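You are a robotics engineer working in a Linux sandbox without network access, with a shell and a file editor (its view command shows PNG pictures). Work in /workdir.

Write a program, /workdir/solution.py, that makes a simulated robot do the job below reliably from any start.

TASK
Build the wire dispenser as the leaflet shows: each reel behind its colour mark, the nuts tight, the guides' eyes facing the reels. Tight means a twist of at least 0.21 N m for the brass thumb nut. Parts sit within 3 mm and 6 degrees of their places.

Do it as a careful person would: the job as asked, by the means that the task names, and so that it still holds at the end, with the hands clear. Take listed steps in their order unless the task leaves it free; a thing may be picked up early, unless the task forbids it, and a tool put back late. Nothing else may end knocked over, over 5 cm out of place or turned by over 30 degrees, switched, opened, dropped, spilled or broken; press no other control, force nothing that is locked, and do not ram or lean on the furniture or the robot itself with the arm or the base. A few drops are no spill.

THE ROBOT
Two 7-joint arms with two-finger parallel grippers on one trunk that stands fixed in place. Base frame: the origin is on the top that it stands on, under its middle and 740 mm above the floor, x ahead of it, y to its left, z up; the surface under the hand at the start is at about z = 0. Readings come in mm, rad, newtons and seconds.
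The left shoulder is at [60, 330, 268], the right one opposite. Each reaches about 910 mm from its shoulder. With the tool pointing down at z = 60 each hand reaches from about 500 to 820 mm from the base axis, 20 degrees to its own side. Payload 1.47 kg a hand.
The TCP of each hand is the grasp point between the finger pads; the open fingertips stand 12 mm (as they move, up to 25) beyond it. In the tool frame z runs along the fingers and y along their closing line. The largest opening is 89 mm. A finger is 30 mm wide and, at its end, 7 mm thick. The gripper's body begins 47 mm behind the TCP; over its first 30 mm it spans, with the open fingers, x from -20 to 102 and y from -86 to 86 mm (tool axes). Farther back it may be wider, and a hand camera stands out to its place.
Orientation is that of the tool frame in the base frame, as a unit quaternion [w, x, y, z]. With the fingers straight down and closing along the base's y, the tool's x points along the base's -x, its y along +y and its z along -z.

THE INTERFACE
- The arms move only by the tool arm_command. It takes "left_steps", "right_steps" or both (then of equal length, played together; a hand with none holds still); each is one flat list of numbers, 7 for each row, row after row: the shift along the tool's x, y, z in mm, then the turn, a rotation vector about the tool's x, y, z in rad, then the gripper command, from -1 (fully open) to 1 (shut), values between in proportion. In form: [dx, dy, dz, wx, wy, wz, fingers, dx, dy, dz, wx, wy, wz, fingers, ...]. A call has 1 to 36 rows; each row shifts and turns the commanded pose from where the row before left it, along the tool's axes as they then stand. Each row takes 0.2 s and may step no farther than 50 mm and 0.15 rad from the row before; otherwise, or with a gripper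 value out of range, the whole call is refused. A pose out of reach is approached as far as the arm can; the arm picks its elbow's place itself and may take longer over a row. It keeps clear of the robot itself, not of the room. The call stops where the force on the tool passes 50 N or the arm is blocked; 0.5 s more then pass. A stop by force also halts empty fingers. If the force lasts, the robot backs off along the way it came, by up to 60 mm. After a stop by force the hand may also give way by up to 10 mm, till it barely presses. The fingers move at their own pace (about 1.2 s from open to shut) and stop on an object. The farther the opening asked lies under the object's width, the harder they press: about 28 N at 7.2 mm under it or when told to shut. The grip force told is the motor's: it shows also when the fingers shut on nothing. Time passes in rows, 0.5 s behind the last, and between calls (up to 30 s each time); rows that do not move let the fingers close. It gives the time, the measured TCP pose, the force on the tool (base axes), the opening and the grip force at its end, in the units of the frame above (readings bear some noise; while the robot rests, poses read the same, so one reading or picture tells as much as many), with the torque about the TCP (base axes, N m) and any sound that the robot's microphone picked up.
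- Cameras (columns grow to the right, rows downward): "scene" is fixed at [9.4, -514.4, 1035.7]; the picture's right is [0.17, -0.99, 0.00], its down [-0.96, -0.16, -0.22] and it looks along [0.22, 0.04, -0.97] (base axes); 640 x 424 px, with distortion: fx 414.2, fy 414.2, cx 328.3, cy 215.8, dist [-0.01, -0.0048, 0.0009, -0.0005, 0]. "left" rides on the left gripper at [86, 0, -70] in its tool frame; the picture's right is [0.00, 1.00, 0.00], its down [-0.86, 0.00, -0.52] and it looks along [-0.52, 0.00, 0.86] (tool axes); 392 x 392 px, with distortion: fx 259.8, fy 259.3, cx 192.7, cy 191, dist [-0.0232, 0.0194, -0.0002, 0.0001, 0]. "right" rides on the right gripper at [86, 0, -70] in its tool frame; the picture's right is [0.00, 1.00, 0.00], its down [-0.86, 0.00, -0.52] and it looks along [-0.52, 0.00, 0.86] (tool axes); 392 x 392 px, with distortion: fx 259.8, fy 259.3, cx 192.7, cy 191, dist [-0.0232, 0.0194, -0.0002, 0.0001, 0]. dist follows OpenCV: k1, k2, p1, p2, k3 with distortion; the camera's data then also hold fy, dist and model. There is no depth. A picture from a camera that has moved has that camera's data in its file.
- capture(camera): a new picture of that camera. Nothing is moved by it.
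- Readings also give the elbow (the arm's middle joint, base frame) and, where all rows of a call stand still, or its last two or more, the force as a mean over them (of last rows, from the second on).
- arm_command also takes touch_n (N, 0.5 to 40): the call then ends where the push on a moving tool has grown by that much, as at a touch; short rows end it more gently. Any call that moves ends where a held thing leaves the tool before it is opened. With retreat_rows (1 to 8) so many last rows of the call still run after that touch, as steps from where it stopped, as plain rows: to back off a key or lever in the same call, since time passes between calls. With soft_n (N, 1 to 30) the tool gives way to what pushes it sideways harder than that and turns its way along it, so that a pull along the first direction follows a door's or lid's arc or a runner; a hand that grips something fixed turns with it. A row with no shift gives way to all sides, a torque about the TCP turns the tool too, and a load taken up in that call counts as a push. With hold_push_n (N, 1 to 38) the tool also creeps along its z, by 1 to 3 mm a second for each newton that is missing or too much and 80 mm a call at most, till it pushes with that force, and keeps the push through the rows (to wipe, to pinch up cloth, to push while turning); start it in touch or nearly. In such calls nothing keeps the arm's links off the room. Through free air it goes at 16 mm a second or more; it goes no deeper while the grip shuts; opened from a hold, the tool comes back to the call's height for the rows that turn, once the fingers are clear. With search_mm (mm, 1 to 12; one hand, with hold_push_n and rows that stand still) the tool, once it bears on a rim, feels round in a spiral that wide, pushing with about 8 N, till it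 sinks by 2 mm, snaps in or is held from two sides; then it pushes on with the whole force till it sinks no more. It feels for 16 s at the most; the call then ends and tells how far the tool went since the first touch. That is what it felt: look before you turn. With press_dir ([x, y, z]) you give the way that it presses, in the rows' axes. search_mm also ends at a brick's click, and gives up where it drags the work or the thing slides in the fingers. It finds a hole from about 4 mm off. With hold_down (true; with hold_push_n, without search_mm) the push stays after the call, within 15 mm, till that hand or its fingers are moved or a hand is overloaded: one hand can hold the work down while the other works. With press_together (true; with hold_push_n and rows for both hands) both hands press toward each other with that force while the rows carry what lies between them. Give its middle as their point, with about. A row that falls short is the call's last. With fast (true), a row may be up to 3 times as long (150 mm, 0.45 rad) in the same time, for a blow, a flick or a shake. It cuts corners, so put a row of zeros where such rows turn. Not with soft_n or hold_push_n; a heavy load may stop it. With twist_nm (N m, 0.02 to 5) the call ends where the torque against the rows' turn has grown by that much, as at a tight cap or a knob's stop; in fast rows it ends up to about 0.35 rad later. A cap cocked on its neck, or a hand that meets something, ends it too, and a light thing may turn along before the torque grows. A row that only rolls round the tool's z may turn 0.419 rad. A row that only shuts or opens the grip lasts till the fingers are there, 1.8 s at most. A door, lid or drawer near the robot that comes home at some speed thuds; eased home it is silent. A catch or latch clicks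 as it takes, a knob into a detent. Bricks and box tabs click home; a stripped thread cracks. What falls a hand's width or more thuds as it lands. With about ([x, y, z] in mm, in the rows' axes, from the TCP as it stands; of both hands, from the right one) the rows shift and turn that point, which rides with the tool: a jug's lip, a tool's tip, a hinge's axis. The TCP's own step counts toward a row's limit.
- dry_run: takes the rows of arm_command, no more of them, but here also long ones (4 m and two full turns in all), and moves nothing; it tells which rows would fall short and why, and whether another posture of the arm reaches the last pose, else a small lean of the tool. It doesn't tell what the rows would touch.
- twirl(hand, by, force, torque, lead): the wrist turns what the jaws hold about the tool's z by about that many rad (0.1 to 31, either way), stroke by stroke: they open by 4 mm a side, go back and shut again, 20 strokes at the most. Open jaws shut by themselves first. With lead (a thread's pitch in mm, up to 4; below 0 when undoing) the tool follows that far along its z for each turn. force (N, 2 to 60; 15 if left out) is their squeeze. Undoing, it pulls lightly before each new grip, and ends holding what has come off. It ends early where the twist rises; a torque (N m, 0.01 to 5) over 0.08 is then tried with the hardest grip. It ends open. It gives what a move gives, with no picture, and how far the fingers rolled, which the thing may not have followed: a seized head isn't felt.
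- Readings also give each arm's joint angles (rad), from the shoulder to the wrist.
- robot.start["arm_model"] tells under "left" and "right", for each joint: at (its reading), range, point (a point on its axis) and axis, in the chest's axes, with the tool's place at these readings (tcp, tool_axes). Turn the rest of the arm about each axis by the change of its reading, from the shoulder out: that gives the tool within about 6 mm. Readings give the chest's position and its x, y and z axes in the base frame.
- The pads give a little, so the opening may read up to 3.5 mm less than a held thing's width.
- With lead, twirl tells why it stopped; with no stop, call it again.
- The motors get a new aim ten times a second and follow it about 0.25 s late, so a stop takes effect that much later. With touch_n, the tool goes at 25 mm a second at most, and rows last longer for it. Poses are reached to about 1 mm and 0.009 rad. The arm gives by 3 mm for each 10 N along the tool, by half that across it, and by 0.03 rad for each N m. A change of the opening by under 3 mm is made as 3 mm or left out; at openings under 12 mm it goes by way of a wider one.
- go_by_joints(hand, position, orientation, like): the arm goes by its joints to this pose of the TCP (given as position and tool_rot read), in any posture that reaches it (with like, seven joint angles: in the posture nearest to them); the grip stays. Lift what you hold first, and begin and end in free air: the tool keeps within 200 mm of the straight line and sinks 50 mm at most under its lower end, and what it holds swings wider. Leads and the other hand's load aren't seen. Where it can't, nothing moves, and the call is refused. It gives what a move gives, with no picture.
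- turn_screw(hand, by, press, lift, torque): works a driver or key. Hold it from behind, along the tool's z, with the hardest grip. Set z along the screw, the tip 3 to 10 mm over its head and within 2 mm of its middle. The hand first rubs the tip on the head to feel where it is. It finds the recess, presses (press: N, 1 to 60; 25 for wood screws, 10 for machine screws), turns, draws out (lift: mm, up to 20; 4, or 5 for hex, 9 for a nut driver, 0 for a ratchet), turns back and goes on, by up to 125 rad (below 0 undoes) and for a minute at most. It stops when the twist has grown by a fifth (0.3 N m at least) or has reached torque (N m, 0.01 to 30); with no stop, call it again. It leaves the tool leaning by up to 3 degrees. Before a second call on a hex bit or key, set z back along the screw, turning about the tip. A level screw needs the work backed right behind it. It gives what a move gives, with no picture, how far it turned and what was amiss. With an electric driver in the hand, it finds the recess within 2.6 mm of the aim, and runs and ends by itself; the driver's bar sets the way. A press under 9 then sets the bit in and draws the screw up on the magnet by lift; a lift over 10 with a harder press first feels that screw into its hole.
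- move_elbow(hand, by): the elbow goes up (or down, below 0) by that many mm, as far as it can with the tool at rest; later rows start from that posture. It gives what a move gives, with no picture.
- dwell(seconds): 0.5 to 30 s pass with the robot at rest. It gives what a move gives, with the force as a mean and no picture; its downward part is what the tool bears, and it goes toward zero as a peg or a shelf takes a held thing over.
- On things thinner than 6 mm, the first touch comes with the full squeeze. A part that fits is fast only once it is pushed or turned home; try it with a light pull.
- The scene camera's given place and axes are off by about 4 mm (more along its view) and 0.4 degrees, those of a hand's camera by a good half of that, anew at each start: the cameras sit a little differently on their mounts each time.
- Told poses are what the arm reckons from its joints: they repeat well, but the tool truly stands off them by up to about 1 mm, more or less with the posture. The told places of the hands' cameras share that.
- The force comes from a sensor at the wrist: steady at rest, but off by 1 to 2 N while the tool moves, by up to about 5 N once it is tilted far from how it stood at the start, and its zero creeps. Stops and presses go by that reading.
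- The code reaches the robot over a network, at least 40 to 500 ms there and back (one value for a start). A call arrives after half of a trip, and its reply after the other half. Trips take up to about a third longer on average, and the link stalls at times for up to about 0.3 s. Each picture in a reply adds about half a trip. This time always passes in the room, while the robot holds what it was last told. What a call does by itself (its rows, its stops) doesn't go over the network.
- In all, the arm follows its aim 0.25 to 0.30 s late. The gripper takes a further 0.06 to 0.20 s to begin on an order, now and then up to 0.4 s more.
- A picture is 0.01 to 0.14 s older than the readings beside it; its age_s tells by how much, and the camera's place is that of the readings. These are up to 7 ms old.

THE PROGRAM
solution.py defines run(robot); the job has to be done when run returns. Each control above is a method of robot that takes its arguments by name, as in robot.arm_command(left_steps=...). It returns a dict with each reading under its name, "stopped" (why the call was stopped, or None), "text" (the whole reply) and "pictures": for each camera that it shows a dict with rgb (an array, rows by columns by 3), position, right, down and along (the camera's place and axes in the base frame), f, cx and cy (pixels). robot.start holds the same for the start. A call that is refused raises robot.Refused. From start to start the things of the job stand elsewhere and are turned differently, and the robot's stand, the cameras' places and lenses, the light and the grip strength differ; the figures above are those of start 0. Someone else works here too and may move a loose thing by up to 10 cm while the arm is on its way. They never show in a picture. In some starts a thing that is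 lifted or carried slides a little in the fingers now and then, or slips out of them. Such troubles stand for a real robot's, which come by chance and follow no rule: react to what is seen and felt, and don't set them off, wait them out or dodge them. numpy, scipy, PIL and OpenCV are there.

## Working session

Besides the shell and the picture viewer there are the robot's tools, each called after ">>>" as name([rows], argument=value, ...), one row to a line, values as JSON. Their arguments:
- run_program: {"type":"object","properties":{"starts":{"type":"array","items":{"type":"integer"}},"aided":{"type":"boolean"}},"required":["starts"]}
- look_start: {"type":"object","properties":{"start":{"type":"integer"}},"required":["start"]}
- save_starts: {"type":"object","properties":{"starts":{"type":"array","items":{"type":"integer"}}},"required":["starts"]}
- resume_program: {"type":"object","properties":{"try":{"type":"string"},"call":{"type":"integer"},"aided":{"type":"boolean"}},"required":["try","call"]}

Start 0 reads:
clock: 0.0
left_position: [384.4, -74.4, 318.6]
left_tool_rot: [0.0, 0.001, 1.0, 0.0]
left_contact_force: [0.0, 0.0, 0.0]
left_ft_torque: [0.0, 0.0, 0.0]
left_grip_width: 88.8
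left_grasp_force: 0.0
left_joint angles: [0.691, 0.138, 0.222, 1.618, -0.031, 1.389, -2.225]
left_elbow: [123.0, 263.1, 551.0]
right_position: [67.8, -730.2, 296.3]
right_tool_rot: [0.0, 0.0, 1.0, 0.0]
right_contact_force: [0.0, 0.0, 0.0]
right_ft_torque: [0.0, 0.0, 0.0]
right_grip_width: 88.8
right_grasp_force: 0.1
right_joint angles: [-1.548, -0.265, -0.002, 2.119, 0.0, 1.288, 1.592]
right_elbow: [59.0, -303.9, 565.0]
chest position: [0.0, 0.1, 268.0]
chest axes: [[1.0, -0.0004, 0.0], [0.0004, 1.0, 0.0], [0.0, 0.0, 1.0]]
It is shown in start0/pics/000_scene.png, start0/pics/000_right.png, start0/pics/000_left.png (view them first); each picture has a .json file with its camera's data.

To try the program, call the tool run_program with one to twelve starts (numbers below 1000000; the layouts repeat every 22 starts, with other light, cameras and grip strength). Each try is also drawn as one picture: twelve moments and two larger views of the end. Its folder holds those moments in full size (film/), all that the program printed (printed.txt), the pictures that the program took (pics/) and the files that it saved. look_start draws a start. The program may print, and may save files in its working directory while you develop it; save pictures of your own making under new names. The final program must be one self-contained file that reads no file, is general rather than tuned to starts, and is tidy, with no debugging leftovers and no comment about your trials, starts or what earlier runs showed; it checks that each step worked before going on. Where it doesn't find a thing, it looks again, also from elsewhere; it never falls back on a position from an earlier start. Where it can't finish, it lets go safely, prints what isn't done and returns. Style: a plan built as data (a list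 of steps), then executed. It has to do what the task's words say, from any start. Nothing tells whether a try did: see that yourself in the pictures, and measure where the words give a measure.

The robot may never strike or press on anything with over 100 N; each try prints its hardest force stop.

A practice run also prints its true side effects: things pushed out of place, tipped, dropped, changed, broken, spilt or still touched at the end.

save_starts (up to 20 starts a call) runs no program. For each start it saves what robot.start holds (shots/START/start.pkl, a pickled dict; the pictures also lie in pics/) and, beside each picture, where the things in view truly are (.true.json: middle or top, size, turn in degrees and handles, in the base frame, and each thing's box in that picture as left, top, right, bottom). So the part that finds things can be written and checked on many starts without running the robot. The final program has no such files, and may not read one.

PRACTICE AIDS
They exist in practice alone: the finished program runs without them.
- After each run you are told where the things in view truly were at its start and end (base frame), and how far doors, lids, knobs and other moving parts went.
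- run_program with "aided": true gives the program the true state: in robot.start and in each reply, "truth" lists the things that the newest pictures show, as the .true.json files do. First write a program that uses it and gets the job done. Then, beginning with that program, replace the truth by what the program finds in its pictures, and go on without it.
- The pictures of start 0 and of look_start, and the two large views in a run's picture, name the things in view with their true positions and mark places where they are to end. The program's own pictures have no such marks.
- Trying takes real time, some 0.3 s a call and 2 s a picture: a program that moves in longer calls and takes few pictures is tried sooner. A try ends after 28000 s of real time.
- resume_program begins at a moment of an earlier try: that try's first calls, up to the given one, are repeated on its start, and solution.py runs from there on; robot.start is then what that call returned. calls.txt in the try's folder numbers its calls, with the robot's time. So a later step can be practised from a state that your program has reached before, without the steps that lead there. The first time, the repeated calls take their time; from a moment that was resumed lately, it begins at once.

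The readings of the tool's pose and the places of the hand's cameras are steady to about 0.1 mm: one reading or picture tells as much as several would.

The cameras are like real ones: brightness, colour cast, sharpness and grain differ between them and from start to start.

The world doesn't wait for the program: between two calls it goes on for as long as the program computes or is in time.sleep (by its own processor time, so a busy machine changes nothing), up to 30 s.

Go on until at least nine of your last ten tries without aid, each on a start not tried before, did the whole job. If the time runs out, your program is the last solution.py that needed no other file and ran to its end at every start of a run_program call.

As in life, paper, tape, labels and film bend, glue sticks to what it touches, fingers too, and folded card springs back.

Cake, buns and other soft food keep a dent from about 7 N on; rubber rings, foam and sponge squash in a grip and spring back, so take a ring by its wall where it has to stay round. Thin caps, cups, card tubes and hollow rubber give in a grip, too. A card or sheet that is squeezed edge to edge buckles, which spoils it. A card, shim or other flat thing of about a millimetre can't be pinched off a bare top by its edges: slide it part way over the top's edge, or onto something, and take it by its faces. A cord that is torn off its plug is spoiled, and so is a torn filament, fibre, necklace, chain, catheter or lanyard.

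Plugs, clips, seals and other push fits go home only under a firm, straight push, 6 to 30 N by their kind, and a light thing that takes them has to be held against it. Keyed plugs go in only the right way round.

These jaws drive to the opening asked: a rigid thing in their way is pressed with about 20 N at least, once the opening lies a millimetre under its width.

```bash
cd /workdir; ls -laR . | head -50; cat start0/pics/*.json; nproc; free -g; python3 -V
```

```text
.:
total 16
drwxr-xr-x  4 agent agent 4096 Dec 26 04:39 .
drwxr-xr-x 22 root  root  4096 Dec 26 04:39 ..
drwxr-xr-x  2 agent agent 4096 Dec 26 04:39 pics
drwxr-xr-x  3 agent agent 4096 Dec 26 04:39 start0

./pics:
total 8
drwxr-xr-x 2 agent agent 4096 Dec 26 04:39 .
drwxr-xr-x 4 agent agent 4096 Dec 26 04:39 ..

./start0:
total 12
drwxr-xr-x 3 agent agent 4096 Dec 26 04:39 .
drwxr-xr-x 4 agent agent 4096 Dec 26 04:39 ..
drwxr-xr-x 2 agent agent 4096 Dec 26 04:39 pics

./start0/pics:
total 840
drwxr-xr-x 2 agent agent   4096 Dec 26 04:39 .
drwxr-xr-x 3 agent agent   4096 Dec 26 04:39 ..
-rw-r--r-- 1 agent agent    269 Jan  1  1970 000_left.json
-rw-r--r-- 1 agent agent 205476 Jan  1  1970 000_left.png
-rw-r--r-- 1 agent agent    272 Jan  1  1970 000_right.json
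-rw-r--r-- 1 agent agent 199652 Jan  1  1970 000_right.png
-rw-r--r-- 1 agent agent    272 Jan  1  1970 000_scene.json
-rw-r--r-- 1 agent agent 428696 Jan  1  1970 000_scene.png
{"position": [298.8, -74.2, 388.7], "right": [-0.0007, 1.0, -0.0], "down": [0.8563, 0.0006, 0.5166], "along": [0.5166, 0.0004, -0.8563], "f": 259.8, "cx": 192.7, "cy": 191.0, "fy": 259.3, "dist": [-0.0232, 0.0194, -0.0002, 0.0001, 0], "model": "radial", "age_s": 0.021}{"position": [-18.4, -730.2, 367.3], "right": [-0.001, 1.0, -0.0003], "down": [0.8562, 0.0011, 0.5167], "along": [0.5166, 0.0003, -0.8562], "f": 259.8, "cx": 192.7, "cy": 191.0, "fy": 259.3, "dist": [-0.0232, 0.0194, -0.0002, 0.0001, 0], "model": "radial", "age_s": 0.033}{"position": [9.4, -514.4, 1035.7], "right": [0.166, -0.9861, 0.0], "down": [-0.9612, -0.1618, -0.2235], "along": [0.2204, 0.0371, -0.9747], "f": 414.2, "cx": 328.3, "cy": 215.8, "fy": 414.2, "dist": [-0.01, -0.0048, 0.0009, -0.0005, 0], "model": "radial", "age_s": 0.083}2
               total        used        free      shared  buff/cache   available
Mem:               3           0           3           0           0           3
Swap:              0           0           0
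Python 3.13.15
```

View /workdir/start0/pics/000_scene.png

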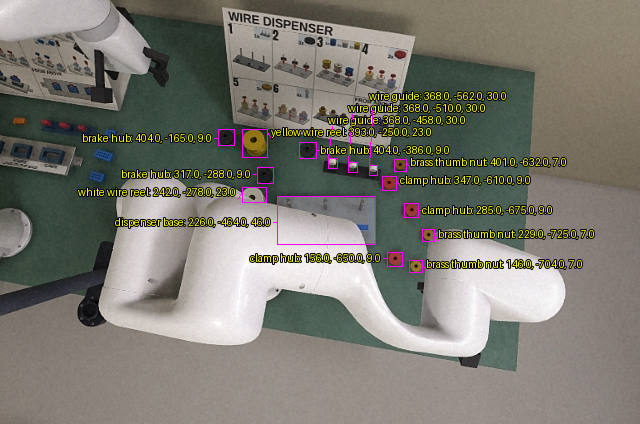

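View /workdir/start0/pics/000_left.png

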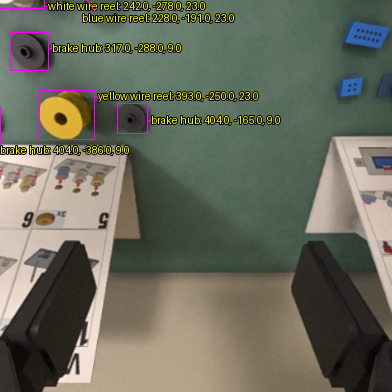

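View /workdir/start0/pics/000_right.png

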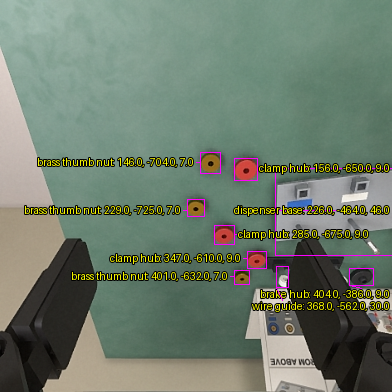

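>>> save_starts(starts=[0,1,2,3,4,5,6,7,8,9,10,11,12,13,14,15,16,17,18,19])

```text
shots/0: start.pkl, pics/000_scene.true.json, pics/000_right.true.json, pics/000_left.true.json
shots/1: start.pkl, pics/000_scene.true.json, pics/000_right.true.json, pics/000_left.true.json
shots/2: start.pkl, pics/000_scene.true.json, pics/000_right.true.json, pics/000_left.true.json
shots/3: start.pkl, pics/000_scene.true.json, pics/000_right.true.json, pics/000_left.true.json
shots/4: start.pkl, pics/000_scene.true.json, pics/000_right.true.json, pics/000_left.true.json
shots/5: start.pkl, pics/000_scene.true.json, pics/000_right.true.json, pics/000_left.true.json
shots/6: start.pkl, pics/000_scene.true.json, pics/000_right.true.json, pics/000_left.true.json
shots/7: start.pkl, pics/000_scene.true.json, pics/000_right.true.json, pics/000_left.true.json
shots/8: start.pkl, pics/000_scene.true.json, pics/000_right.true.json, pics/000_left.true.json
shots/9: start.pkl, pics/000_scene.true.json, pics/000_right.true.json, pics/000_left.true.json
shots/10: start.pkl, pics/000_scene.true.json, pics/000_right.true.json, pics/000_left.true.json
shots/11: start.pkl, pics/000_scene.true.json, pics/000_right.true.json, pics/000_left.true.json
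shots/12: start.pkl, pics/000_scene.true.json, pics/000_right.true.json, pics/000_left.true.json
shots/13: start.pkl, pics/000_scene.true.json, pics/000_right.true.json, pics/000_left.true.json
shots/14: start.pkl, pics/000_scene.true.json, pics/000_right.true.json, pics/000_left.true.json
shots/15: start.pkl, pics/000_scene.true.json, pics/000_right.true.json, pics/000_left.true.json
shots/16: start.pkl, pics/000_scene.true.json, pics/000_right.true.json, pics/000_left.true.json
shots/17: start.pkl, pics/000_scene.true.json, pics/000_right.true.json, pics/000_left.true.json
shots/18: start.pkl, pics/000_scene.true.json, pics/000_right.true.json, pics/000_left.true.json
shots/19: start.pkl, pics/000_scene.true.json, pics/000_right.true.json, pics/000_left.true.json
```

>>> save_starts(starts=[20,21,22,23])

```text
shots/20: start.pkl, pics/000_scene.true.json, pics/000_right.true.json, pics/000_left.true.json
shots/21: start.pkl, pics/000_scene.true.json, pics/000_right.true.json, pics/000_left.true.json
shots/22: start.pkl, pics/000_scene.true.json, pics/000_right.true.json, pics/000_left.true.json
shots/23: start.pkl, pics/000_scene.true.json, pics/000_right.true.json, pics/000_left.true.json
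```

```bash
cd /workdir; ls -R shots/0; cat shots/0/pics/000_scene.true.json; echo; cat shots/0/pics/000_right.true.json; echo; cat shots/0/pics/000_left.true.json; python3 -c "
import pickle
d=pickle.load(open('shots/0/start.pkl','rb'))
for k,v in d.items():
    if k=='pictures':
        for c,p in v.items(): print(c,{a:(b if a!='rgb' else b.shape) for a,b in p.items()})
    else: print(k,v)
"; pip list 2>/dev/null
```

```text
shots/0:
pics
start.pkl

shots/0/pics:
000_left.json
000_left.png
000_left.true.json
000_right.json
000_right.png
000_right.true.json
000_scene.json
000_scene.png
000_scene.true.json
{"time_s": 0.0, "things": [{"name": "dispenser base", "centre": [226.0, -464.0, 46.0], "size": [250.0, 120.0, 91.0], "yaw": -82.0, "tilt": 0, "foot_top_z": [0.0, 91.0], "box": [277, 196, 375, 244]}, {"name": "brake hub", "centre": [404.0, -386.0, 9.0], "size": [42.0, 42.0, 18.0], "yaw": 173.0, "tilt": 0, "foot_top_z": [0.0, 18.0], "box": [299, 142, 316, 158]}, {"name": "yellow wire reel", "centre": [393.0, -250.0, 23.0], "size": [56.0, 56.0, 46.0], "yaw": -175.0, "tilt": 0, "foot_top_z": [0.0, 46.0], "box": [242, 129, 267, 157]}, {"name": "clamp hub", "centre": [156.0, -650.0, 9.0], "size": [34.0, 34.0, 18.0], "yaw": 179.0, "tilt": 0, "foot_top_z": [0.0, 18.0], "box": [387, 252, 402, 266]}, {"name": "wire guide", "centre": [368.0, -458.0, 30.0], "size": [20.0, 11.0, 53.0], "yaw": -90.0, "tilt": 0, "foot_top_z": [4.0, 57.0], "box": [328, 158, 337, 168]}, {"name": "brake hub", "centre": [317.0, -288.0, 9.0], "size": [42.0, 42.0, 18.0], "yaw": 172.0, "tilt": 0, "foot_top_z": [0.0, 18.0], "box": [257, 167, 273, 183]}, {"name": "white wire reel", "centre": [242.0, -278.0, 23.0], "size": [56.0, 56.0, 46.0], "yaw": 163.0, "tilt": 0, "foot_top_z": [0.0, 46.0], "box": [242,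 187, 266, 202]}, {"name": "clamp hub", "centre": [285.0, -675.0, 9.0], "size": [34.0, 34.0, 18.0], "yaw": -176.0, "tilt": 0, "foot_top_z": [0.0, 18.0], "box": [404, 203, 418, 217]}, {"name": "wire guide", "centre": [368.0, -510.0, 30.0], "size": [20.0, 11.0, 53.0], "yaw": -90.0, "tilt": 0, "foot_top_z": [4.0, 57.0], "box": [348, 162, 357, 172]}, {"name": "brake hub", "centre": [404.0, -165.0, 9.0], "size": [42.0, 42.0, 18.0], "yaw": -177.0, "tilt": 0, "foot_top_z": [0.0, 18.0], "box": [218, 129, 234, 145]}, {"name": "blue wire reel", "centre": [228.0, -191.0, 23.0], "size": [56.0, 56.0, 46.0], "yaw": 166.0, "tilt": 0, "foot_top_z": [0.0, 46.0]}, {"name": "clamp hub", "centre": [347.0, -610.0, 9.0], "size": [34.0, 34.0, 18.0], "yaw": -180.0, "tilt": 0, "foot_top_z": [0.0, 18.0], "box": [382, 176, 396, 190]}, {"name": "wire guide", "centre": [368.0, -562.0, 30.0], "size": [20.0, 11.0, 53.0], "yaw": -90.0, "tilt": 0, "foot_top_z": [4.0, 57.0], "box": [369, 165, 377, 175]}, {"name": "brass thumb nut", "centre": [146.0, -704.0, 7.0], "size": [30.0, 30.0, 14.0], "yaw": 157.0, "tilt": 0, "foot_top_z": [0.0, 14.0], "box": [409, 260, 422, 272]}, {"name": "brass thumb nut", "centre": [229.0, -725.0, 7.0], "size": [30.0, 30.0, 14.0], "yaw": 174.0, "tilt": 0, "foot_top_z": [0.0, 14.0], "box": [422, 229, 434, 241]}, {"name": "brass thumb nut", "centre": [401.0, -632.0, 7.0], "size": [30.0, 30.0, 14.0], "yaw": -166.0, "tilt": 0, "foot_top_z": [0.0, 14.0], "box": [394, 159, 406, 171]}]}
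{"time_s": 0.0, "things": [{"name": "dispenser base", "centre": [226.0, -464.0, 46.0], "size": [250.0, 120.0, 91.0], "yaw": -82.0, "tilt": 0, "foot_top_z": [0.0, 91.0], "box": [275, 168, 396, 255]}, {"name": "brake hub", "centre": [404.0, -386.0, 9.0], "size": [42.0, 42.0, 18.0], "yaw": 173.0, "tilt": 0, "foot_top_z": [0.0, 18.0], "box": [349, 268, 373, 285]}, {"name": "yellow wire reel", "centre": [393.0, -250.0, 23.0], "size": [56.0, 56.0, 46.0], "yaw": -175.0, "tilt": 0, "foot_top_z": [0.0, 46.0]}, {"name": "clamp hub", "centre": [156.0, -650.0, 9.0], "size": [34.0, 34.0, 18.0], "yaw": 179.0, "tilt": 0, "foot_top_z": [0.0, 18.0], "box": [234, 158, 257, 180]}, {"name": "wire guide", "centre": [368.0, -458.0, 30.0], "size": [20.0, 11.0, 53.0], "yaw": -90.0, "tilt": 0, "foot_top_z": [4.0, 57.0]}, {"name": "brake hub", "centre": [317.0, -288.0, 9.0], "size": [42.0, 42.0, 18.0], "yaw": 172.0, "tilt": 0, "foot_top_z": [0.0, 18.0]}, {"name": "white wire reel", "centre": [242.0, -278.0, 23.0], "size": [56.0, 56.0, 46.0], "yaw": 163.0, "tilt": 0, "foot_top_z": [0.0, 46.0]}, {"name": "clamp hub", "centre": [285.0, -675.0, 9.0], "size": [34.0, 34.0, 18.0], "yaw": -176.0, "tilt": 0, "foot_top_z": [0.0, 18.0], "box": [214, 225, 234, 244]}, {"name": "wire guide", "centre": [368.0, -510.0, 30.0], "size": [20.0, 11.0, 53.0], "yaw": -90.0, "tilt": 0, "foot_top_z": [4.0, 57.0]}, {"name": "brake hub", "centre": [404.0, -165.0, 9.0], "size": [42.0, 42.0, 18.0], "yaw": -177.0, "tilt": 0, "foot_top_z": [0.0, 18.0]}, {"name": "blue wire reel", "centre": [228.0, -191.0, 23.0], "size": [56.0, 56.0, 46.0], "yaw": 166.0, "tilt": 0, "foot_top_z": [0.0, 46.0]}, {"name": "clamp hub", "centre": [347.0, -610.0, 9.0], "size": [34.0, 34.0, 18.0], "yaw": -180.0, "tilt": 0, "foot_top_z": [0.0, 18.0], "box":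 [247, 251, 266, 268]}, {"name": "wire guide", "centre": [368.0, -562.0, 30.0], "size": [20.0, 11.0, 53.0], "yaw": -90.0, "tilt": 0, "foot_top_z": [4.0, 57.0], "box": [276, 266, 288, 287]}, {"name": "brass thumb nut", "centre": [146.0, -704.0, 7.0], "size": [30.0, 30.0, 14.0], "yaw": 157.0, "tilt": 0, "foot_top_z": [0.0, 14.0], "box": [200, 152, 220, 173]}, {"name": "brass thumb nut", "centre": [229.0, -725.0, 7.0], "size": [30.0, 30.0, 14.0], "yaw": 174.0, "tilt": 0, "foot_top_z": [0.0, 14.0], "box": [187, 199, 204, 216]}, {"name": "brass thumb nut", "centre": [401.0, -632.0, 7.0], "size": [30.0, 30.0, 14.0], "yaw": -166.0, "tilt": 0, "foot_top_z": [0.0, 14.0], "box": [234, 270, 249, 284]}]}
{"time_s": 0.0, "things": [{"name": "dispenser base", "centre": [226.0, -464.0, 46.0], "size": [250.0, 120.0, 91.0], "yaw": -82.0, "tilt": 0, "foot_top_z": [0.0, 91.0]}, {"name": "brake hub", "centre": [404.0, -386.0, 9.0], "size": [42.0, 42.0, 18.0], "yaw": 173.0, "tilt": 0, "foot_top_z": [0.0, 18.0], "box": [-10, 107, 0, 133]}, {"name": "yellow wire reel", "centre": [393.0, -250.0, 23.0], "size": [56.0, 56.0, 46.0], "yaw": -175.0, "tilt": 0, "foot_top_z": [0.0, 46.0], "box": [39, 90, 94, 139]}, {"name": "clamp hub", "centre": [156.0, -650.0, 9.0], "size": [34.0, 34.0, 18.0], "yaw": 179.0, "tilt": 0, "foot_top_z": [0.0, 18.0]}, {"name": "wire guide", "centre": [368.0, -458.0, 30.0], "size": [20.0, 11.0, 53.0], "yaw": -90.0, "tilt": 0, "foot_top_z": [4.0, 57.0]}, {"name": "brake hub", "centre": [317.0, -288.0, 9.0], "size": [42.0, 42.0, 18.0], "yaw": 172.0, "tilt": 0, "foot_top_z": [0.0, 18.0], "box": [10, 32, 48, 70]}, {"name": "white wire reel", "centre": [242.0, -278.0, 23.0], "size": [56.0, 56.0, 46.0], "yaw": 163.0, "tilt": 0, "foot_top_z": [0.0, 46.0], "box": [-12, -13, 44, 8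]}, {"name": "clamp hub", "centre": [285.0, -675.0, 9.0], "size": [34.0, 34.0, 18.0], "yaw": -176.0, "tilt": 0, "foot_top_z": [0.0, 18.0]}, {"name": "wire guide", "centre": [368.0, -510.0, 30.0], "size": [20.0, 11.0, 53.0], "yaw": -90.0, "tilt": 0, "foot_top_z": [4.0, 57.0]}, {"name": "brake hub", "centre": [404.0, -165.0, 9.0], "size": [42.0, 42.0, 18.0], "yaw": -177.0, "tilt": 0, "foot_top_z": [0.0, 18.0], "box": [117, 103, 147, 133]}, {"name": "blue wire reel", "centre": [228.0, -191.0, 23.0], "size": [56.0, 56.0, 46.0], "yaw": 166.0, "tilt": 0, "foot_top_z": [0.0, 46.0], "box": [82, -12, 108, -7]}, {"name": "clamp hub", "centre": [347.0, -610.0, 9.0], "size": [34.0, 34.0, 18.0], "yaw": -180.0, "tilt": 0, "foot_top_z": [0.0, 18.0]}, {"name": "wire guide", "centre": [368.0, -562.0, 30.0], "size": [20.0, 11.0, 53.0], "yaw": -90.0, "tilt": 0, "foot_top_z": [4.0, 57.0]}, {"name": "brass thumb nut", "centre": [146.0, -704.0, 7.0], "size": [30.0, 30.0, 14.0], "yaw": 157.0, "tilt": 0, "foot_top_z": [0.0, 14.0]}, {"name": "brass thumb nut", "centre": [229.0, -725.0, 7.0], "size": [30.0, 30.0, 14.0], "yaw": 174.0, "tilt": 0, "foot_top_z": [0.0, 14.0]}, {"name": "brass thumb nut", "centre": [401.0, -632.0, 7.0], "size": [30.0, 30.0, 14.0], "yaw": -166.0, "tilt": 0, "foot_top_z": [0.0, 14.0]}]}stopped None
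text clock: 0.0
left_position: [384.4, -74.4, 318.6]
left_tool_rot: [0.0, 0.001, 1.0, 0.0]
left_contact_force: [0.0, 0.0, 0.0]
left_ft_torque: [0.0, 0.0, 0.0]
left_grip_width: 88.8
left_grasp_force: 0.0
left_joint angles: [0.691, 0.138, 0.222, 1.618, -0.031, 1.389, -2.225]
left_elbow: [123.0, 263.1, 551.0]
right_position: [67.8, -730.2, 296.3]
right_tool_rot: [0.0, 0.0, 1.0, 0.0]
right_contact_force: [0.0, 0.0, 0.0]
right_ft_torque: [0.0, 0.0, 0.0]
right_grip_width: 88.8
right_grasp_force: 0.1
right_joint angles: [-1.548, -0.265, -0.002, 2.119, 0.0, 1.288, 1.592]
right_elbow: [59.0, -303.9, 565.0]
chest position: [0.0, 0.1, 268.0]
chest axes: [[1.0, -0.0004, 0.0], [0.0004, 1.0, 0.0], [0.0, 0.0, 1.0]]
clock 0.0
left_position [384.4, -74.4, 318.6]
left_tool_rot [0.0, 0.001, 1.0, 0.0]
left_contact_force [0.0, 0.0, 0.0]
left_ft_torque [0.0, 0.0, 0.0]
left_grip_width 88.8
left_grasp_force 0.0
left_joint angles [0.691, 0.138, 0.222, 1.618, -0.031, 1.389, -2.225]
left_elbow [123.0, 263.1, 551.0]
right_position [67.8, -730.2, 296.3]
right_tool_rot [0.0, 0.0, 1.0, 0.0]
right_contact_force [0.0, 0.0, 0.0]
right_ft_torque [0.0, 0.0, 0.0]
right_grip_width 88.8
right_grasp_force 0.1
right_joint angles [-1.548, -0.265, -0.002, 2.119, 0.0, 1.288, 1.592]
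right_elbow [59.0, -303.9, 565.0]
chest position [0.0, 0.1, 268.0]
chest axes [[1.0, -0.0004, 0.0], [0.0004, 1.0, 0.0], [0.0, 0.0, 1.0]]
scene {'position': array([   9.4, -514.4, 1035.7]), 'right': array([ 0.166 , -0.9861,  0.    ]), 'down': array([-0.9612, -0.1618, -0.2235]), 'along': array([ 0.2204,  0.0371, -0.9747]), 'f': 414.2, 'cx': 328.3, 'cy': 215.8, 'fy': 414.2, 'dist': array([-0.01  , -0.0048,  0.0009, -0.0005,  0.    ]), 'model': 'radial', 'age_s': 0.083, 'rgb': (424, 640, 3)}
right {'position': array([ -18.4, -730.2,  367.3]), 'right': array([-1.e-03,  1.e+00, -3.e-04]), 'down': array([0.8562, 0.0011, 0.5167]), 'along': array([ 5.166e-01,  3.000e-04, -8.562e-01]), 'f': 259.8, 'cx': 192.7, 'cy': 191.0, 'fy': 259.3, 'dist': array([-0.0232,  0.0194, -0.0002,  0.0001,  0.    ]), 'model': 'radial', 'age_s': 0.033, 'rgb': (392, 392, 3)}
left {'position': array([298.8, -74.2, 388.7]), 'right': array([-7.e-04,  1.e+00, -0.e+00]), 'down': array([8.563e-01, 6.000e-04, 5.166e-01]), 'along': array([ 5.166e-01,  4.000e-04, -8.563e-01]), 'f': 259.8, 'cx': 192.7, 'cy': 191.0, 'fy': 259.3, 'dist': array([-0.0232,  0.0194, -0.0002,  0.0001,  0.    ]), 'model': 'radial', 'age_s': 0.021, 'rgb': (392, 392, 3)}
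arm_model {'left': {'at': [0.69132, 0.13823, 0.22148, 1.61792, -0.03072, 1.38911, -2.22564], 'range': [[-3.05433, 3.05433], [-2.02458, 2.05949], [-3.05433, 3.05433], [-0.05236, 3.15905], [-3.05433, 3.05433], [-1.65806, 3.10669], [-3.05433, 3.05433]], 'point': [[60.0, 330.0, 0.0], [60.0, 330.0, 0.0], [91.1, 304.3, 290.2], [122.8, 263.0, 283.2], [338.3, -13.9, 297.4], [338.3, -13.9, 297.4], [384.5, -74.2, 200.4]], 'axis': [[0.0, 0.0, -1.0], [0.6376, 0.7704, 0.0], [-0.1062, 0.0879, -0.9905], [0.7897, 0.6128, -0.0303], [-0.5986, 0.7803, 0.181], [0.7934, 0.6087, -0.0001], [0.0003, -0.0002, 1.0]], 'slides': [False, False, False, False, False, False, False], 'tcp': [384.5, -74.2, 50.6], 'tool_axes': [[-1.0, 0.0005, 0.0003], [0.0005, 1.0, 0.0002], [-0.0003, 0.0002, -1.0]]}, 'right': {'at': [-1.54846, -0.26459, -0.00175, 2.11883, -0.0007, 1.28735, 1.59157], 'range': [[-3.05433, 3.05433], [-2.02458, 2.05949], [-3.05433, 3.05433], [-0.05236, 3.15905], [-3.05433, 3.05433], [-1.65806, 3.10669], [-3.05433, 3.05433]], 'point': [[60.0, -330.0, 0.0], [60.0, -330.0, 0.0], [58.3, -253.4, 282.8], [59.3, -304.1, 296.6], [66.6, -654.5, 275.2], [66.6, -654.5, 275.2], [68.1, -730.5, 178.2]], 'axis': [[0.0, 0.0, 1.0], [0.9998, 0.0223, 0.0], [-0.0058, 0.2614, 0.9652], [0.9998, 0.0206, 0.0005], [0.0199, -0.9599, -0.2796], [0.9998, 0.0208, -0.0002], [-0.0002, 0.0, -1.0]], 'slides': [False, False, False, False, False, False, False], 'tcp': [68.1, -730.5, 28.4], 'tool_axes': [[-1.0, 0.0001, 0.0002], [0.0001, 1.0, 0.0], [-0.0002, 0.0, -1.0]]}}
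```

```bash
cd /workdir; mkdir -p tmp; cat > tmp/mont.py <<'E'
import pickle, numpy as np, cv2
from PIL import Image
for g in range(4):
    ims=[]
    for s in range(g*6,g*6+6):
        d=pickle.load(open(f'shots/{s}/start.pkl','rb'))
        im=d['scene']['rgb'].copy() if 'scene' in d else d['pictures']['scene']['rgb'].copy()
        cv2.putText(im,str(s),(5,25),0,1,(255,255,0),2)
        ims.append(im)
    M=np.vstack([np.hstack(ims[:3]),np.hstack(ims[3:])])
    Image.fromarray(M).save(f'tmp/m{g}.png')
E
python3 tmp/mont.py; python3 -c "
import pickle
for s in range(24):
    d=pickle.load(open(f'/workdir/shots/{s}/start.pkl','rb'))
    print(s,list(d.keys())[-6:],d['left_position'],d['left_tool_rot'],d['right_position'],d['right_tool_rot'],d['chest position'],d['scene']['position'],d['right']['f'],d['right']['rgb'].shape)
"; python3 -c "import cv2,scipy,numpy;print(cv2.__version__,scipy.__version__,numpy.__version__)"
```

```text
4.12.0 1.16.1 2.3.5Traceback (most recent call last):
  File "<string>", line 5, in <module>
    print(s,list(d.keys())[-6:],d['left_position'],d['left_tool_rot'],d['right_position'],d['right_tool_rot'],d['chest position'],d['scene']['position'],d['right']['f'],d['right']['rgb'].shape)
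                                                                                                                                  ~^^^^^^^^^
KeyError: 'scene'
```

View /workdir/tmp/m0.png

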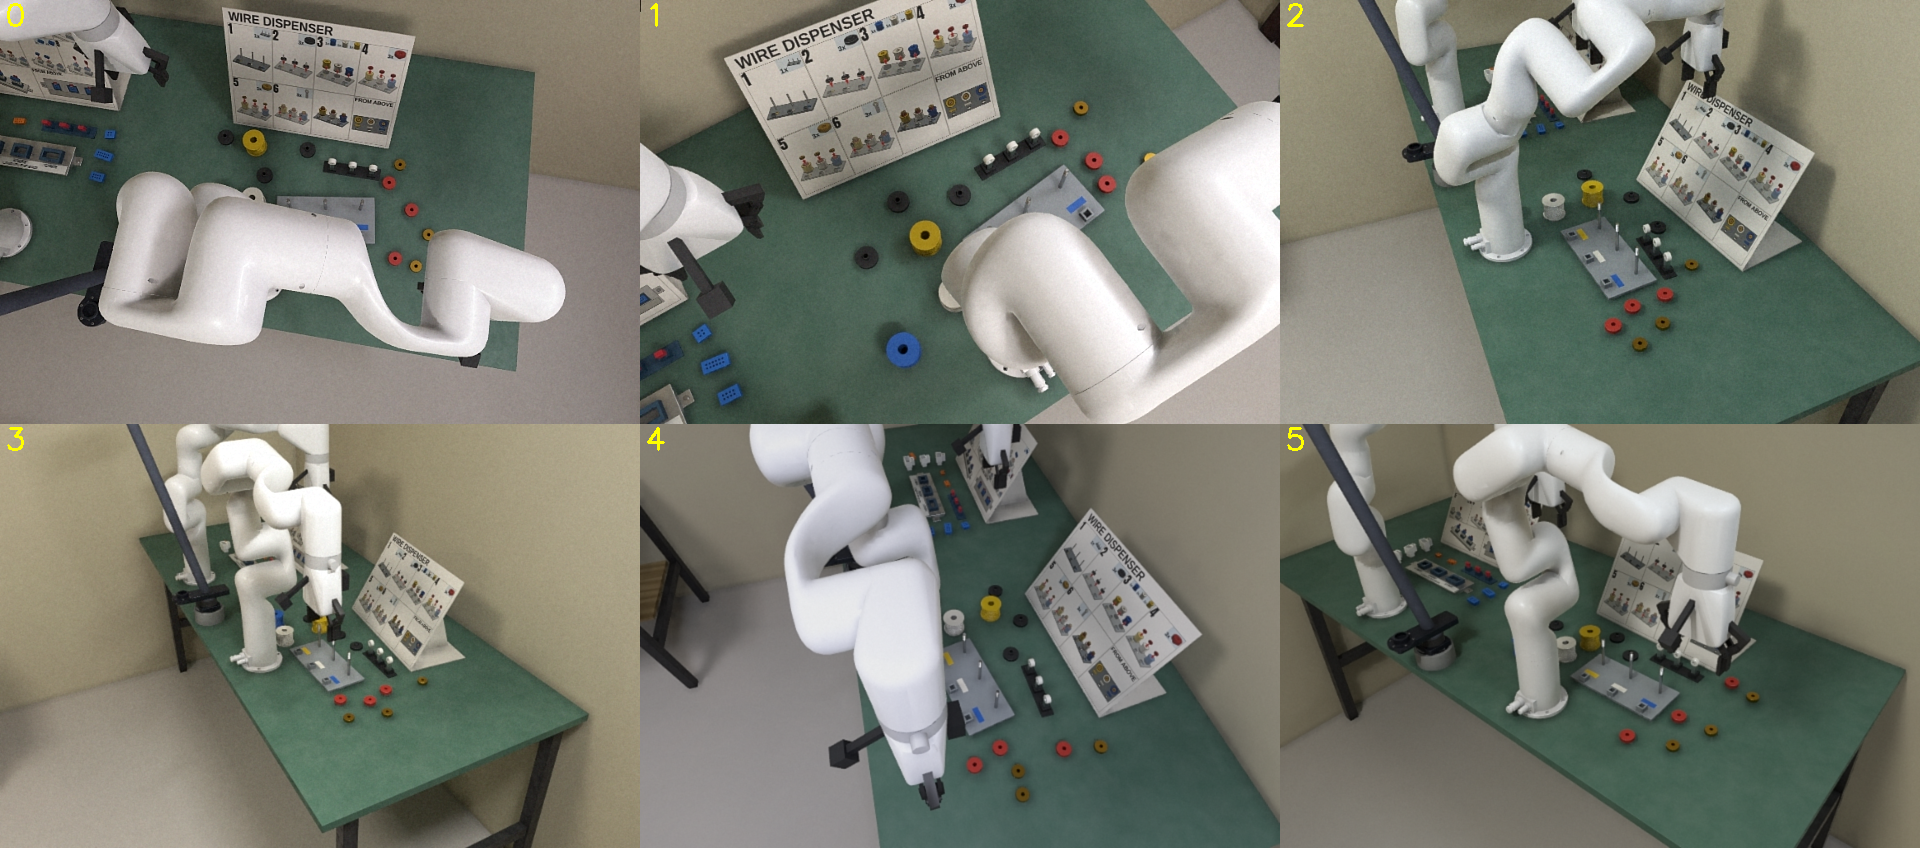

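```bash
cd /workdir; python3 -c "
import pickle, json
for s in range(24):
    d=pickle.load(open(f'/workdir/shots/{s}/start.pkl','rb'))
    P=d['pictures']
    print(s,d['left_position'],d['left_tool_rot'],d['right_position'],d['right_tool_rot'],d['chest position'],P['scene']['position'],P['right']['f'],P['right']['rgb'].shape, d['right_joint angles'])
for s in range(24):
    th={}
    for c in ['scene','left','right']:
        for t in json.load(open(f'/workdir/shots/{s}/pics/000_{c}.true.json'))['things']:
            th[(t['name'],tuple(t['centre']))]=t
    by={}
    for (n,c),t in th.items():
        by.setdefault(n,[]).append((int(c[0]),int(c[1]))+((int(t['yaw']),) if n in('dispenser base','wire guide') else ()))
    print(s,' | '.join(n.replace(' wire reel','').replace('dispenser ','').replace('brass thumb ','')+' '+' '.join(str(x).replace(' ','') for x in v) for n,v in sorted(by.items())))
"
```

```text
0 [384.4, -74.4, 318.6] [0.0, 0.001, 1.0, 0.0] [67.8, -730.2, 296.3] [0.0, 0.0, 1.0, 0.0] [0.0, 0.1, 268.0] [   9.4 -514.4 1035.7] 259.8 (392, 392, 3) [-1.548, -0.265, -0.002, 2.119, 0.0, 1.288, 1.592]
1 [318.6, -35.6, 376.5] [0.0, 0.0, 1.0, 0.0] [68.4, -730.5, 282.8] [0.0, 0.0, 1.0, 0.0] [0.2, 0.2, 268.1] [  15.  -196.9 1006.1] 259.8 (392, 392, 3) [-1.395, -0.264, -0.14, 2.154, -0.038, 1.25, 1.625]
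2 [386.7, -63.5, 322.6] [0.0, 0.0, 1.0, -0.001] [549.6, -330.1, 321.6] [0.0, 0.001, 1.0, 0.0] [-0.1, -0.1, 267.7] [ -112.6 -1352.3   894.3] 259.8 (392, 392, 3) [1.843, -0.646, -1.412, 1.691, -0.637, 1.569, -2.669]
3 [384.4, -69.5, 355.2] [-0.001, 0.001, 1.0, 0.001] [68.3, -730.4, 330.0] [0.0, 0.0, 1.0, 0.0] [-0.3, 0.1, 267.9] [ -421.6 -1695.3   960.3] 259.8 (392, 392, 3) [-1.525, -0.267, -0.021, 2.023, -0.005, 1.384, 1.597]
4 [389.4, -42.1, 306.9] [0.0, -0.001, 1.0, 0.0] [68.5, -730.7, 335.4] [-0.001, -0.002, 1.0, -0.001] [-0.1, 0.1, 268.0] [  76.3 -933.8  885.7] 259.8 (392, 392, 3) [-1.389, -0.269, -0.136, 2.009, -0.038, 1.396, 1.625]
5 [386.8, -60.4, 283.3] [0.0, 0.0, 1.0, 0.0] [68.4, -730.3, 327.4] [0.001, 0.0, 1.0, 0.0] [0.0, 0.1, 267.9] [ -611.8 -1098.7   916. ] 259.8 (392, 392, 3) [-1.531, -0.267, -0.017, 2.032, -0.003, 1.377, 1.595]
6 [319.6, -29.4, 376.9] [0.0, 0.0, 1.0, 0.0] [67.9, -730.1, 314.5] [0.0, 0.001, 1.0, 0.001] [0.2, 0.1, 267.9] [  38.8 -235.5 1024.8] 259.8 (392, 392, 3) [-1.531, -0.267, -0.017, 2.068, -0.005, 1.34, 1.597]
7 [462.6, -15.4, 365.3] [0.0, 0.0, 1.0, 0.0] [67.4, -730.7, 298.4] [0.0, 0.0, 1.0, -0.001] [-0.1, 0.2, 267.9] [144.8 272.  881.7] 259.8 (392, 392, 3) [-1.538, -0.265, -0.012, 2.115, -0.003, 1.29, 1.593]
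8 [456.0, -78.7, 290.7] [0.0, 0.0, 1.0, 0.0] [68.0, -730.3, 296.6] [0.0, 0.0, 1.0, 0.0] [0.0, -0.1, 268.0] [ -381.8 -1512.   1315.2] 259.8 (392, 392, 3) [-1.531, -0.265, -0.017, 2.119, -0.003, 1.29, 1.595]
9 [315.8, -52.7, 376.5] [0.0, 0.0, 1.0, 0.0] [68.4, -730.4, 300.1] [0.0, 0.0, 1.0, 0.0] [0.0, -0.1, 267.9] [  32.7 -306.6 1039. ] 259.8 (392, 392, 3) [-1.531, -0.265, -0.017, 2.108, -0.003, 1.299, 1.595]
10 [318.3, -33.2, 376.3] [0.0, 0.0, 1.0, 0.0] [68.5, -730.4, 285.3] [0.0, 0.001, 1.0, -0.001] [-0.1, 0.2, 268.0] [  22.1 -133.1  998.5] 259.8 (392, 392, 3) [-1.393, -0.265, -0.14, 2.149, -0.038, 1.255, 1.627]
11 [462.1, -11.7, 280.2] [0.0, 0.003, 1.0, 0.001] [68.3, -730.4, 376.4] [0.0, 0.0, 1.0, 0.0] [0.1, 0.0, 267.9] [ -321.9 -1370.2   819.3] 259.8 (392, 392, 3) [-1.506, -0.251, -0.037, 1.878, -0.009, 1.515, 1.6]
12 [453.9, -89.8, 287.2] [0.0, 0.0, 1.0, 0.0] [68.1, -730.3, 324.2] [0.0, 0.0, 1.0, 0.0] [-0.0, -0.1, 267.9] [  -30.  -1219.3   466. ] 259.8 (392, 392, 3) [-1.545, -0.267, -0.005, 2.042, -0.002, 1.367, 1.593]
13 [454.6, -85.9, 302.9] [0.0, 0.0, 1.0, 0.0] [68.2, -730.6, 294.4] [0.0, 0.0, 1.0, 0.0] [0.2, -0.1, 268.0] [   84.4 -1137.7   728.1] 259.8 (392, 392, 3) [-1.532, -0.265, -0.016, 2.124, -0.003, 1.281, 1.595]
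14 [500.7, -20.9, 302.3] [0.0, 0.0, 1.0, 0.0] [68.1, -730.7, 362.7] [0.0, 0.0, 1.0, 0.001] [0.1, 0.0, 268.2] [ -551.5 -1071.7   918.3] 259.8 (392, 392, 3) [-1.477, -0.257, -0.063, 1.92, -0.016, 1.478, 1.606]
15 [389.5, -43.8, 329.6] [0.0, 0.0, 1.0, 0.0] [68.2, -730.2, 334.2] [0.0, -0.002, 1.0, 0.002] [-0.0, -0.2, 268.0] [ 124.7 -949.6  856.4] 259.8 (392, 392, 3) [-1.389, -0.267, -0.138, 2.009, -0.037, 1.4, 1.62]
16 [317.7, -41.3, 376.3] [0.0, 0.001, 1.0, 0.0] [68.5, -730.7, 313.1] [0.001, 0.001, 1.0, -0.001] [0.2, -0.1, 268.2] [106.4 123.1 900.2] 259.8 (392, 392, 3) [-1.391, -0.271, -0.14, 2.075, -0.037, 1.333, 1.627]
17 [462.2, -23.4, 301.7] [-0.001, 0.0, 1.0, 0.001] [68.1, -730.4, 287.1] [0.0, 0.0, 1.0, 0.0] [0.2, -0.1, 267.9] [   5.5 -585.5 1086. ] 259.8 (392, 392, 3) [-1.395, -0.265, -0.14, 2.143, -0.038, 1.262, 1.625]
18 [317.5, -44.7, 376.6] [0.0, -0.001, 1.0, 0.0] [67.8, -730.3, 215.6] [0.0, 0.0, 1.0, 0.0] [0.1, 0.1, 268.0] [ -264.1 -1551.8  1336.4] 259.8 (392, 392, 3) [-1.504, -0.215, -0.044, 2.306, -0.01, 1.051, 1.6]
19 [388.0, -53.6, 326.9] [-0.001, -0.001, 1.0, 0.0] [68.4, -731.1, 320.1] [0.001, 0.0, 1.0, -0.001] [0.2, 0.2, 267.9] [116.3 147.6 843.8] 259.8 (392, 392, 3) [-1.531, -0.265, -0.017, 2.053, -0.003, 1.353, 1.595]
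20 [385.2, -68.5, 330.5] [-0.001, 0.001, 1.0, 0.0] [68.0, -730.6, 352.0] [0.0, 0.0, 1.0, 0.0] [-0.0, -0.1, 267.9] [-122.5  290.6  671.8] 259.8 (392, 392, 3) [-1.525, -0.26, -0.023, 1.957, -0.007, 1.445, 1.597]
21 [318.7, -36.5, 376.0] [0.0, -0.001, 1.0, 0.0] [68.2, -730.7, 363.3] [0.0, 0.0, 1.0, 0.0] [-0.1, -0.1, 267.9] [ 126.6 -960.9  851.8] 259.8 (392, 392, 3) [-1.384, -0.26, -0.14, 1.92, -0.037, 1.478, 1.625]
22 [453.9, -88.7, 283.9] [0.001, 0.001, 1.0, 0.0] [68.0, -730.4, 272.0] [0.0, 0.0, 1.0, 0.0] [0.1, -0.2, 267.9] [   1.1 -132.8 1014.9] 259.8 (392, 392, 3) [-1.529, -0.257, -0.019, 2.182, -0.005, 1.216, 1.595]
23 [384.4, -73.7, 334.2] [0.0, 0.0, 1.0, 0.0] [68.3, -730.5, 376.5] [0.0, 0.0, 1.0, 0.0] [-0.1, -0.2, 267.9] [  77.8 -171.2  994.8] 259.8 (392, 392, 3) [-1.524, -0.25, -0.021, 1.876, -0.005, 1.515, 1.597]
0 blue (228,-191) | brake hub (404,-386) (317,-288) (404,-165) | nut (146,-704) (229,-725) (401,-632) | clamp hub (156,-650) (285,-675) (347,-610) | base (226,-464,-82) | white (242,-278) | wire guide (368,-458,-90) (368,-510,-90) (368,-562,-90) | yellow (393,-250)
1 blue (148,-150) | brake hub (348,-382) (398,-275) (332,-172) | nut (182,-688) (214,-737) (380,-687) | clamp hub (218,-632) (271,-639) (345,-611) | base (223,-469,-84) | white (186,-274) | wire guide (368,-458,-90) (368,-510,-90) (368,-562,-90) | yellow (302,-281)
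2 brake hub (418,-421) (410,-285) (335,-139) | nut (222,-729) (287,-699) (425,-574) | clamp hub (191,-669) (249,-637) (326,-634) | base (262,-466,-85) | leaflet (586,-408) | white (204,-266) | wire guide (368,-458,-90) (368,-510,-90) (368,-562,-90) | yellow (314,-252)
3 blue (183,-149) | brake hub (353,-396) (339,-310) (299,-167) | nut (157,-697) (258,-725) (424,-652) | clamp hub (173,-622) (241,-664) (306,-642) | base (219,-444,-88) | white (167,-262) | wire guide (368,-458,-90) (368,-510,-90) (368,-562,-90) | yellow (303,-242)
4 brake hub (339,-395) (402,-295) (368,-169) | nut (246,-742) (253,-693) (451,-690) | clamp hub (165,-656) (231,-633) (368,-674) | base (210,-452,-80) | small retainer (360,140) | white (218,-266) | wire guide (368,-458,-90) (368,-510,-90) (368,-562,-90) | yellow (329,-245)
5 brake hub (330,-390) (371,-312) (308,-141) | nut (131,-661) (223,-701) (382,-719) | clamp hub (88,-569) (212,-621) (393,-656) | base (223,-453,-89) | small retainer (360,140) | white (225,-257) | wire guide (368,-458,-90) (368,-510,-90) (368,-562,-90) | yellow (305,-272)
6 blue (126,-167) | brake hub (334,-381) (408,-357) (221,-152) | nut (195,-690) (258,-725) (422,-617) | clamp hub (216,-626) (323,-578) (337,-674) | base (207,-457,-98) | white (184,-276) | wire guide (368,-458,-90) (368,-510,-90) (368,-562,-90) | yellow (299,-250)
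7 blue (187,-186) | brake hub (340,-410) (350,-321) (318,-132) | nut (199,-689) (227,-738) (350,-705) | clamp hub (95,-616) (278,-622) (286,-691) | base (208,-446,-84) | white (238,-267) | wire guide (368,-458,-90) (368,-510,-90) (368,-562,-90) | yellow (388,-247)
8 blue (157,-249) | brake hub (415,-512) (395,-406) (231,-144) | nut (114,-633) (241,-688) (299,-698) | clamp hub (82,-519) (187,-620) (308,-629) | base (221,-446,-77) | white (258,-259) | wire guide (368,-458,-90) (368,-510,-90) (368,-562,-90) | yellow (377,-254)
9 blue (127,-167) | brake hub (320,-465) (352,-346) (255,-123) | nut (204,-741) (257,-738) (407,-666) | clamp hub (195,-665) (284,-653) (307,-594) | base (206,-455,-92) | white (235,-261) | wire guide (368,-458,-90) (368,-510,-90) (368,-562,-90) | yellow (352,-241)
10 blue (158,-143) | brake hub (358,-381) (371,-312) (297,-136) | nut (141,-670) (261,-689) (316,-700) | clamp hub (210,-632) (270,-634) (405,-639) | base (239,-453,-98) | white (171,-266) | wire guide (368,-458,-90) (368,-510,-90) (368,-562,-90) | yellow (309,-272)
11 blue (154,-218) | brake hub (396,-377) (371,-312) (264,-146) | nut (174,-730) (237,-721) (404,-667) | clamp hub (99,-533) (272,-663) (397,-609) | base (233,-437,-93) | white (262,-257) | wire guide (368,-458,-90) (368,-510,-90) (368,-562,-90) | yellow (346,-247)
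12 blue (181,-149) | brake hub (370,-392) (337,-322) (301,-174) | nut (147,-603) (259,-745) (294,-684) | clamp hub (193,-673) (243,-610) (356,-618) | base (218,-442,-92) | white (201,-258) | wire guide (368,-458,-90) (368,-510,-90) (368,-562,-90) | yellow (380,-248)
13 blue (202,-152) | brake hub (363,-388) (375,-321) (359,-139) | nut (167,-720) (158,-595) (315,-731) | clamp hub (132,-537) (255,-615) (354,-621) | base (250,-436,-92) | white (197,-248) | wire guide (368,-458,-90) (368,-510,-90) (368,-562,-90) | yellow (332,-245)
14 blue (118,-184) | brake hub (362,-372) (374,-270) | nut (107,-667) (232,-696) (316,-685) | clamp hub (186,-636) (289,-615) (378,-627) | base (225,-444,-87) | small latch lock (360,210) | white (187,-267) | wire guide (368,-458,-90) (368,-510,-90) (368,-562,-90) | yellow (301,-256)
15 blue (91,-189) | brake hub (363,-397) (425,-306) (223,-178) | nut (209,-702) (289,-690) (423,-611) | clamp hub (142,-654) (278,-637) (357,-650) | base (222,-457,-77) | white (219,-263) | wire guide (368,-458,-90) (368,-510,-90) (368,-562,-90) | yellow (336,-246)
16 blue (199,-155) | brake hub (364,-375) (415,-287) (311,-166) | nut (81,-658) (192,-698) (347,-680) | clamp hub (134,-624) (249,-648) (330,-629) | base (230,-448,-101) | white (155,-258) | wire guide (368,-458,-90) (368,-510,-90) (368,-562,-90) | yellow (301,-244)
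17 brake hub (354,-395) (355,-314) (319,-131) | nut (101,-597) (242,-729) (390,-693) | clamp hub (117,-510) (232,-618) (319,-656) | base (237,-453,-96) | large retainer (300,140) | small retainer (360,140) | wire guide (368,-458,-90) (368,-510,-90) (368,-562,-90) | yellow (311,-246)
18 blue (152,-271) | brake hub (345,-396) (371,-312) (371,-157) | nut (159,-712) (294,-715) (213,-706) | clamp hub (97,-612) (263,-632) (351,-679) | base (241,-470,-89) | white (232,-263) | wire guide (368,-458,-90) (368,-510,-90) (368,-562,-90) | yellow (337,-246)
19 blue (148,-164) | brake hub (370,-398) (391,-289) (323,-169) | nut (193,-689) (266,-728) (326,-685) | clamp hub (189,-615) (291,-609) (427,-626) | base (247,-437,-94) | white (190,-256) | wire guide (368,-458,-90) (368,-510,-90) (368,-562,-90) | yellow (310,-253)
20 blue (211,-32) | brake hub (336,-279) (382,-171) (315,-82) | nut (154,-557) (249,-626) (415,-577) | clamp hub (210,-538) (325,-449) (324,-538) | base (215,-371,-93) | white (141,-193) | wire guide (368,-358,-90) (368,-410,-90) (368,-462,-90) | yellow (309,-186)
21 blue (272,-240) | brake hub (391,-391) (399,-321) (264,-140) | nut (203,-740) (281,-718) (418,-713) | clamp hub (212,-672) (208,-618) (387,-613) | base (233,-440,-93) | white (189,-251) | wire guide (368,-458,-90) (368,-510,-90) (368,-562,-90) | yellow (353,-253)
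22 blue (228,-191) | brake hub (404,-386) (317,-288) (404,-165) | nut (146,-704) (229,-725) (401,-631) | clamp hub (156,-650) (285,-675) (347,-610) | base (226,-464,-81) | white (242,-278) | wire guide (368,-458,-90) (368,-510,-90) (368,-562,-90) | yellow (394,-250)
23 blue (148,-150) | brake hub (348,-382) (397,-275) (332,-172) | nut (182,-688) (214,-737) (380,-687) | clamp hub (218,-632) (271,-639) (345,-611) | base (223,-469,-84) | white (186,-274) | wire guide (368,-458,-90) (368,-510,-90) (368,-562,-90) | yellow (301,-281)
```

>>> look_start(start=2)

```text
clock: 0.0
left_position: [386.7, -63.5, 322.6]
left_tool_rot: [0.0, 0.0, 1.0, -0.001]
left_contact_force: [0.0, 0.0, 0.0]
left_ft_torque: [0.0, 0.0, 0.0]
left_grip_width: 88.8
left_grasp_force: 0.0
left_joint angles: [0.799, 0.11, 0.084, 1.639, -0.009, 1.393, -2.257]
left_elbow: [116.1, 267.1, 554.0]
right_position: [549.6, -330.1, 321.6]
right_tool_rot: [0.0, 0.001, 1.0, 0.0]
right_contact_force: [0.0, 0.0, 0.0]
right_ft_torque: [0.0, 0.0, 0.0]
right_grip_width: 88.8
right_grasp_force: 0.1
right_joint angles: [1.843, -0.646, -1.412, 1.691, -0.637, 1.569, -2.669]
right_elbow: [156.2, -479.9, 507.1]
chest position: [-0.1, -0.1, 267.7]
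chest axes: [[1.0, 0.0, 0.0], [0.0, 1.0, 0.0], [0.0, 0.0, 1.0]]
pictures: runs/003_start2/pics/000_scene.png, runs/003_start2/pics/000_right.png, runs/003_start2/pics/000_left.png
```

View /workdir/runs/003_start2/pics/000_scene.png

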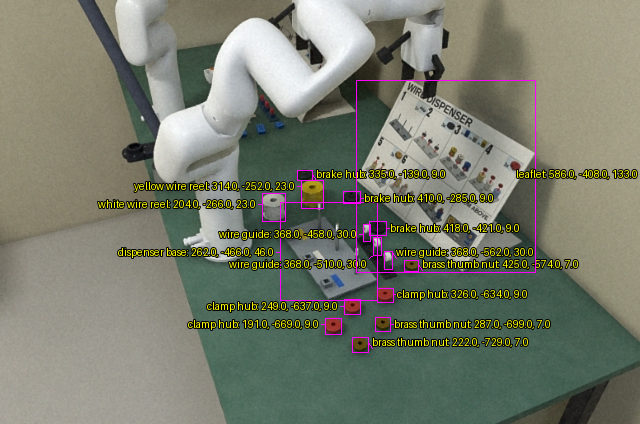

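```bash
cd /workdir; python3 -c "
import pickle,cv2,numpy as np
from PIL import Image
d=pickle.load(open('shots/1/start.pkl','rb'))
im=d['pictures']['scene']['rgb'][0:260,60:480]
Image.fromarray(cv2.resize(im,None,fx=4,fy=4,interpolation=cv2.INTER_CUBIC)).save('tmp/a.png')
"
```

```text
(no output)
```

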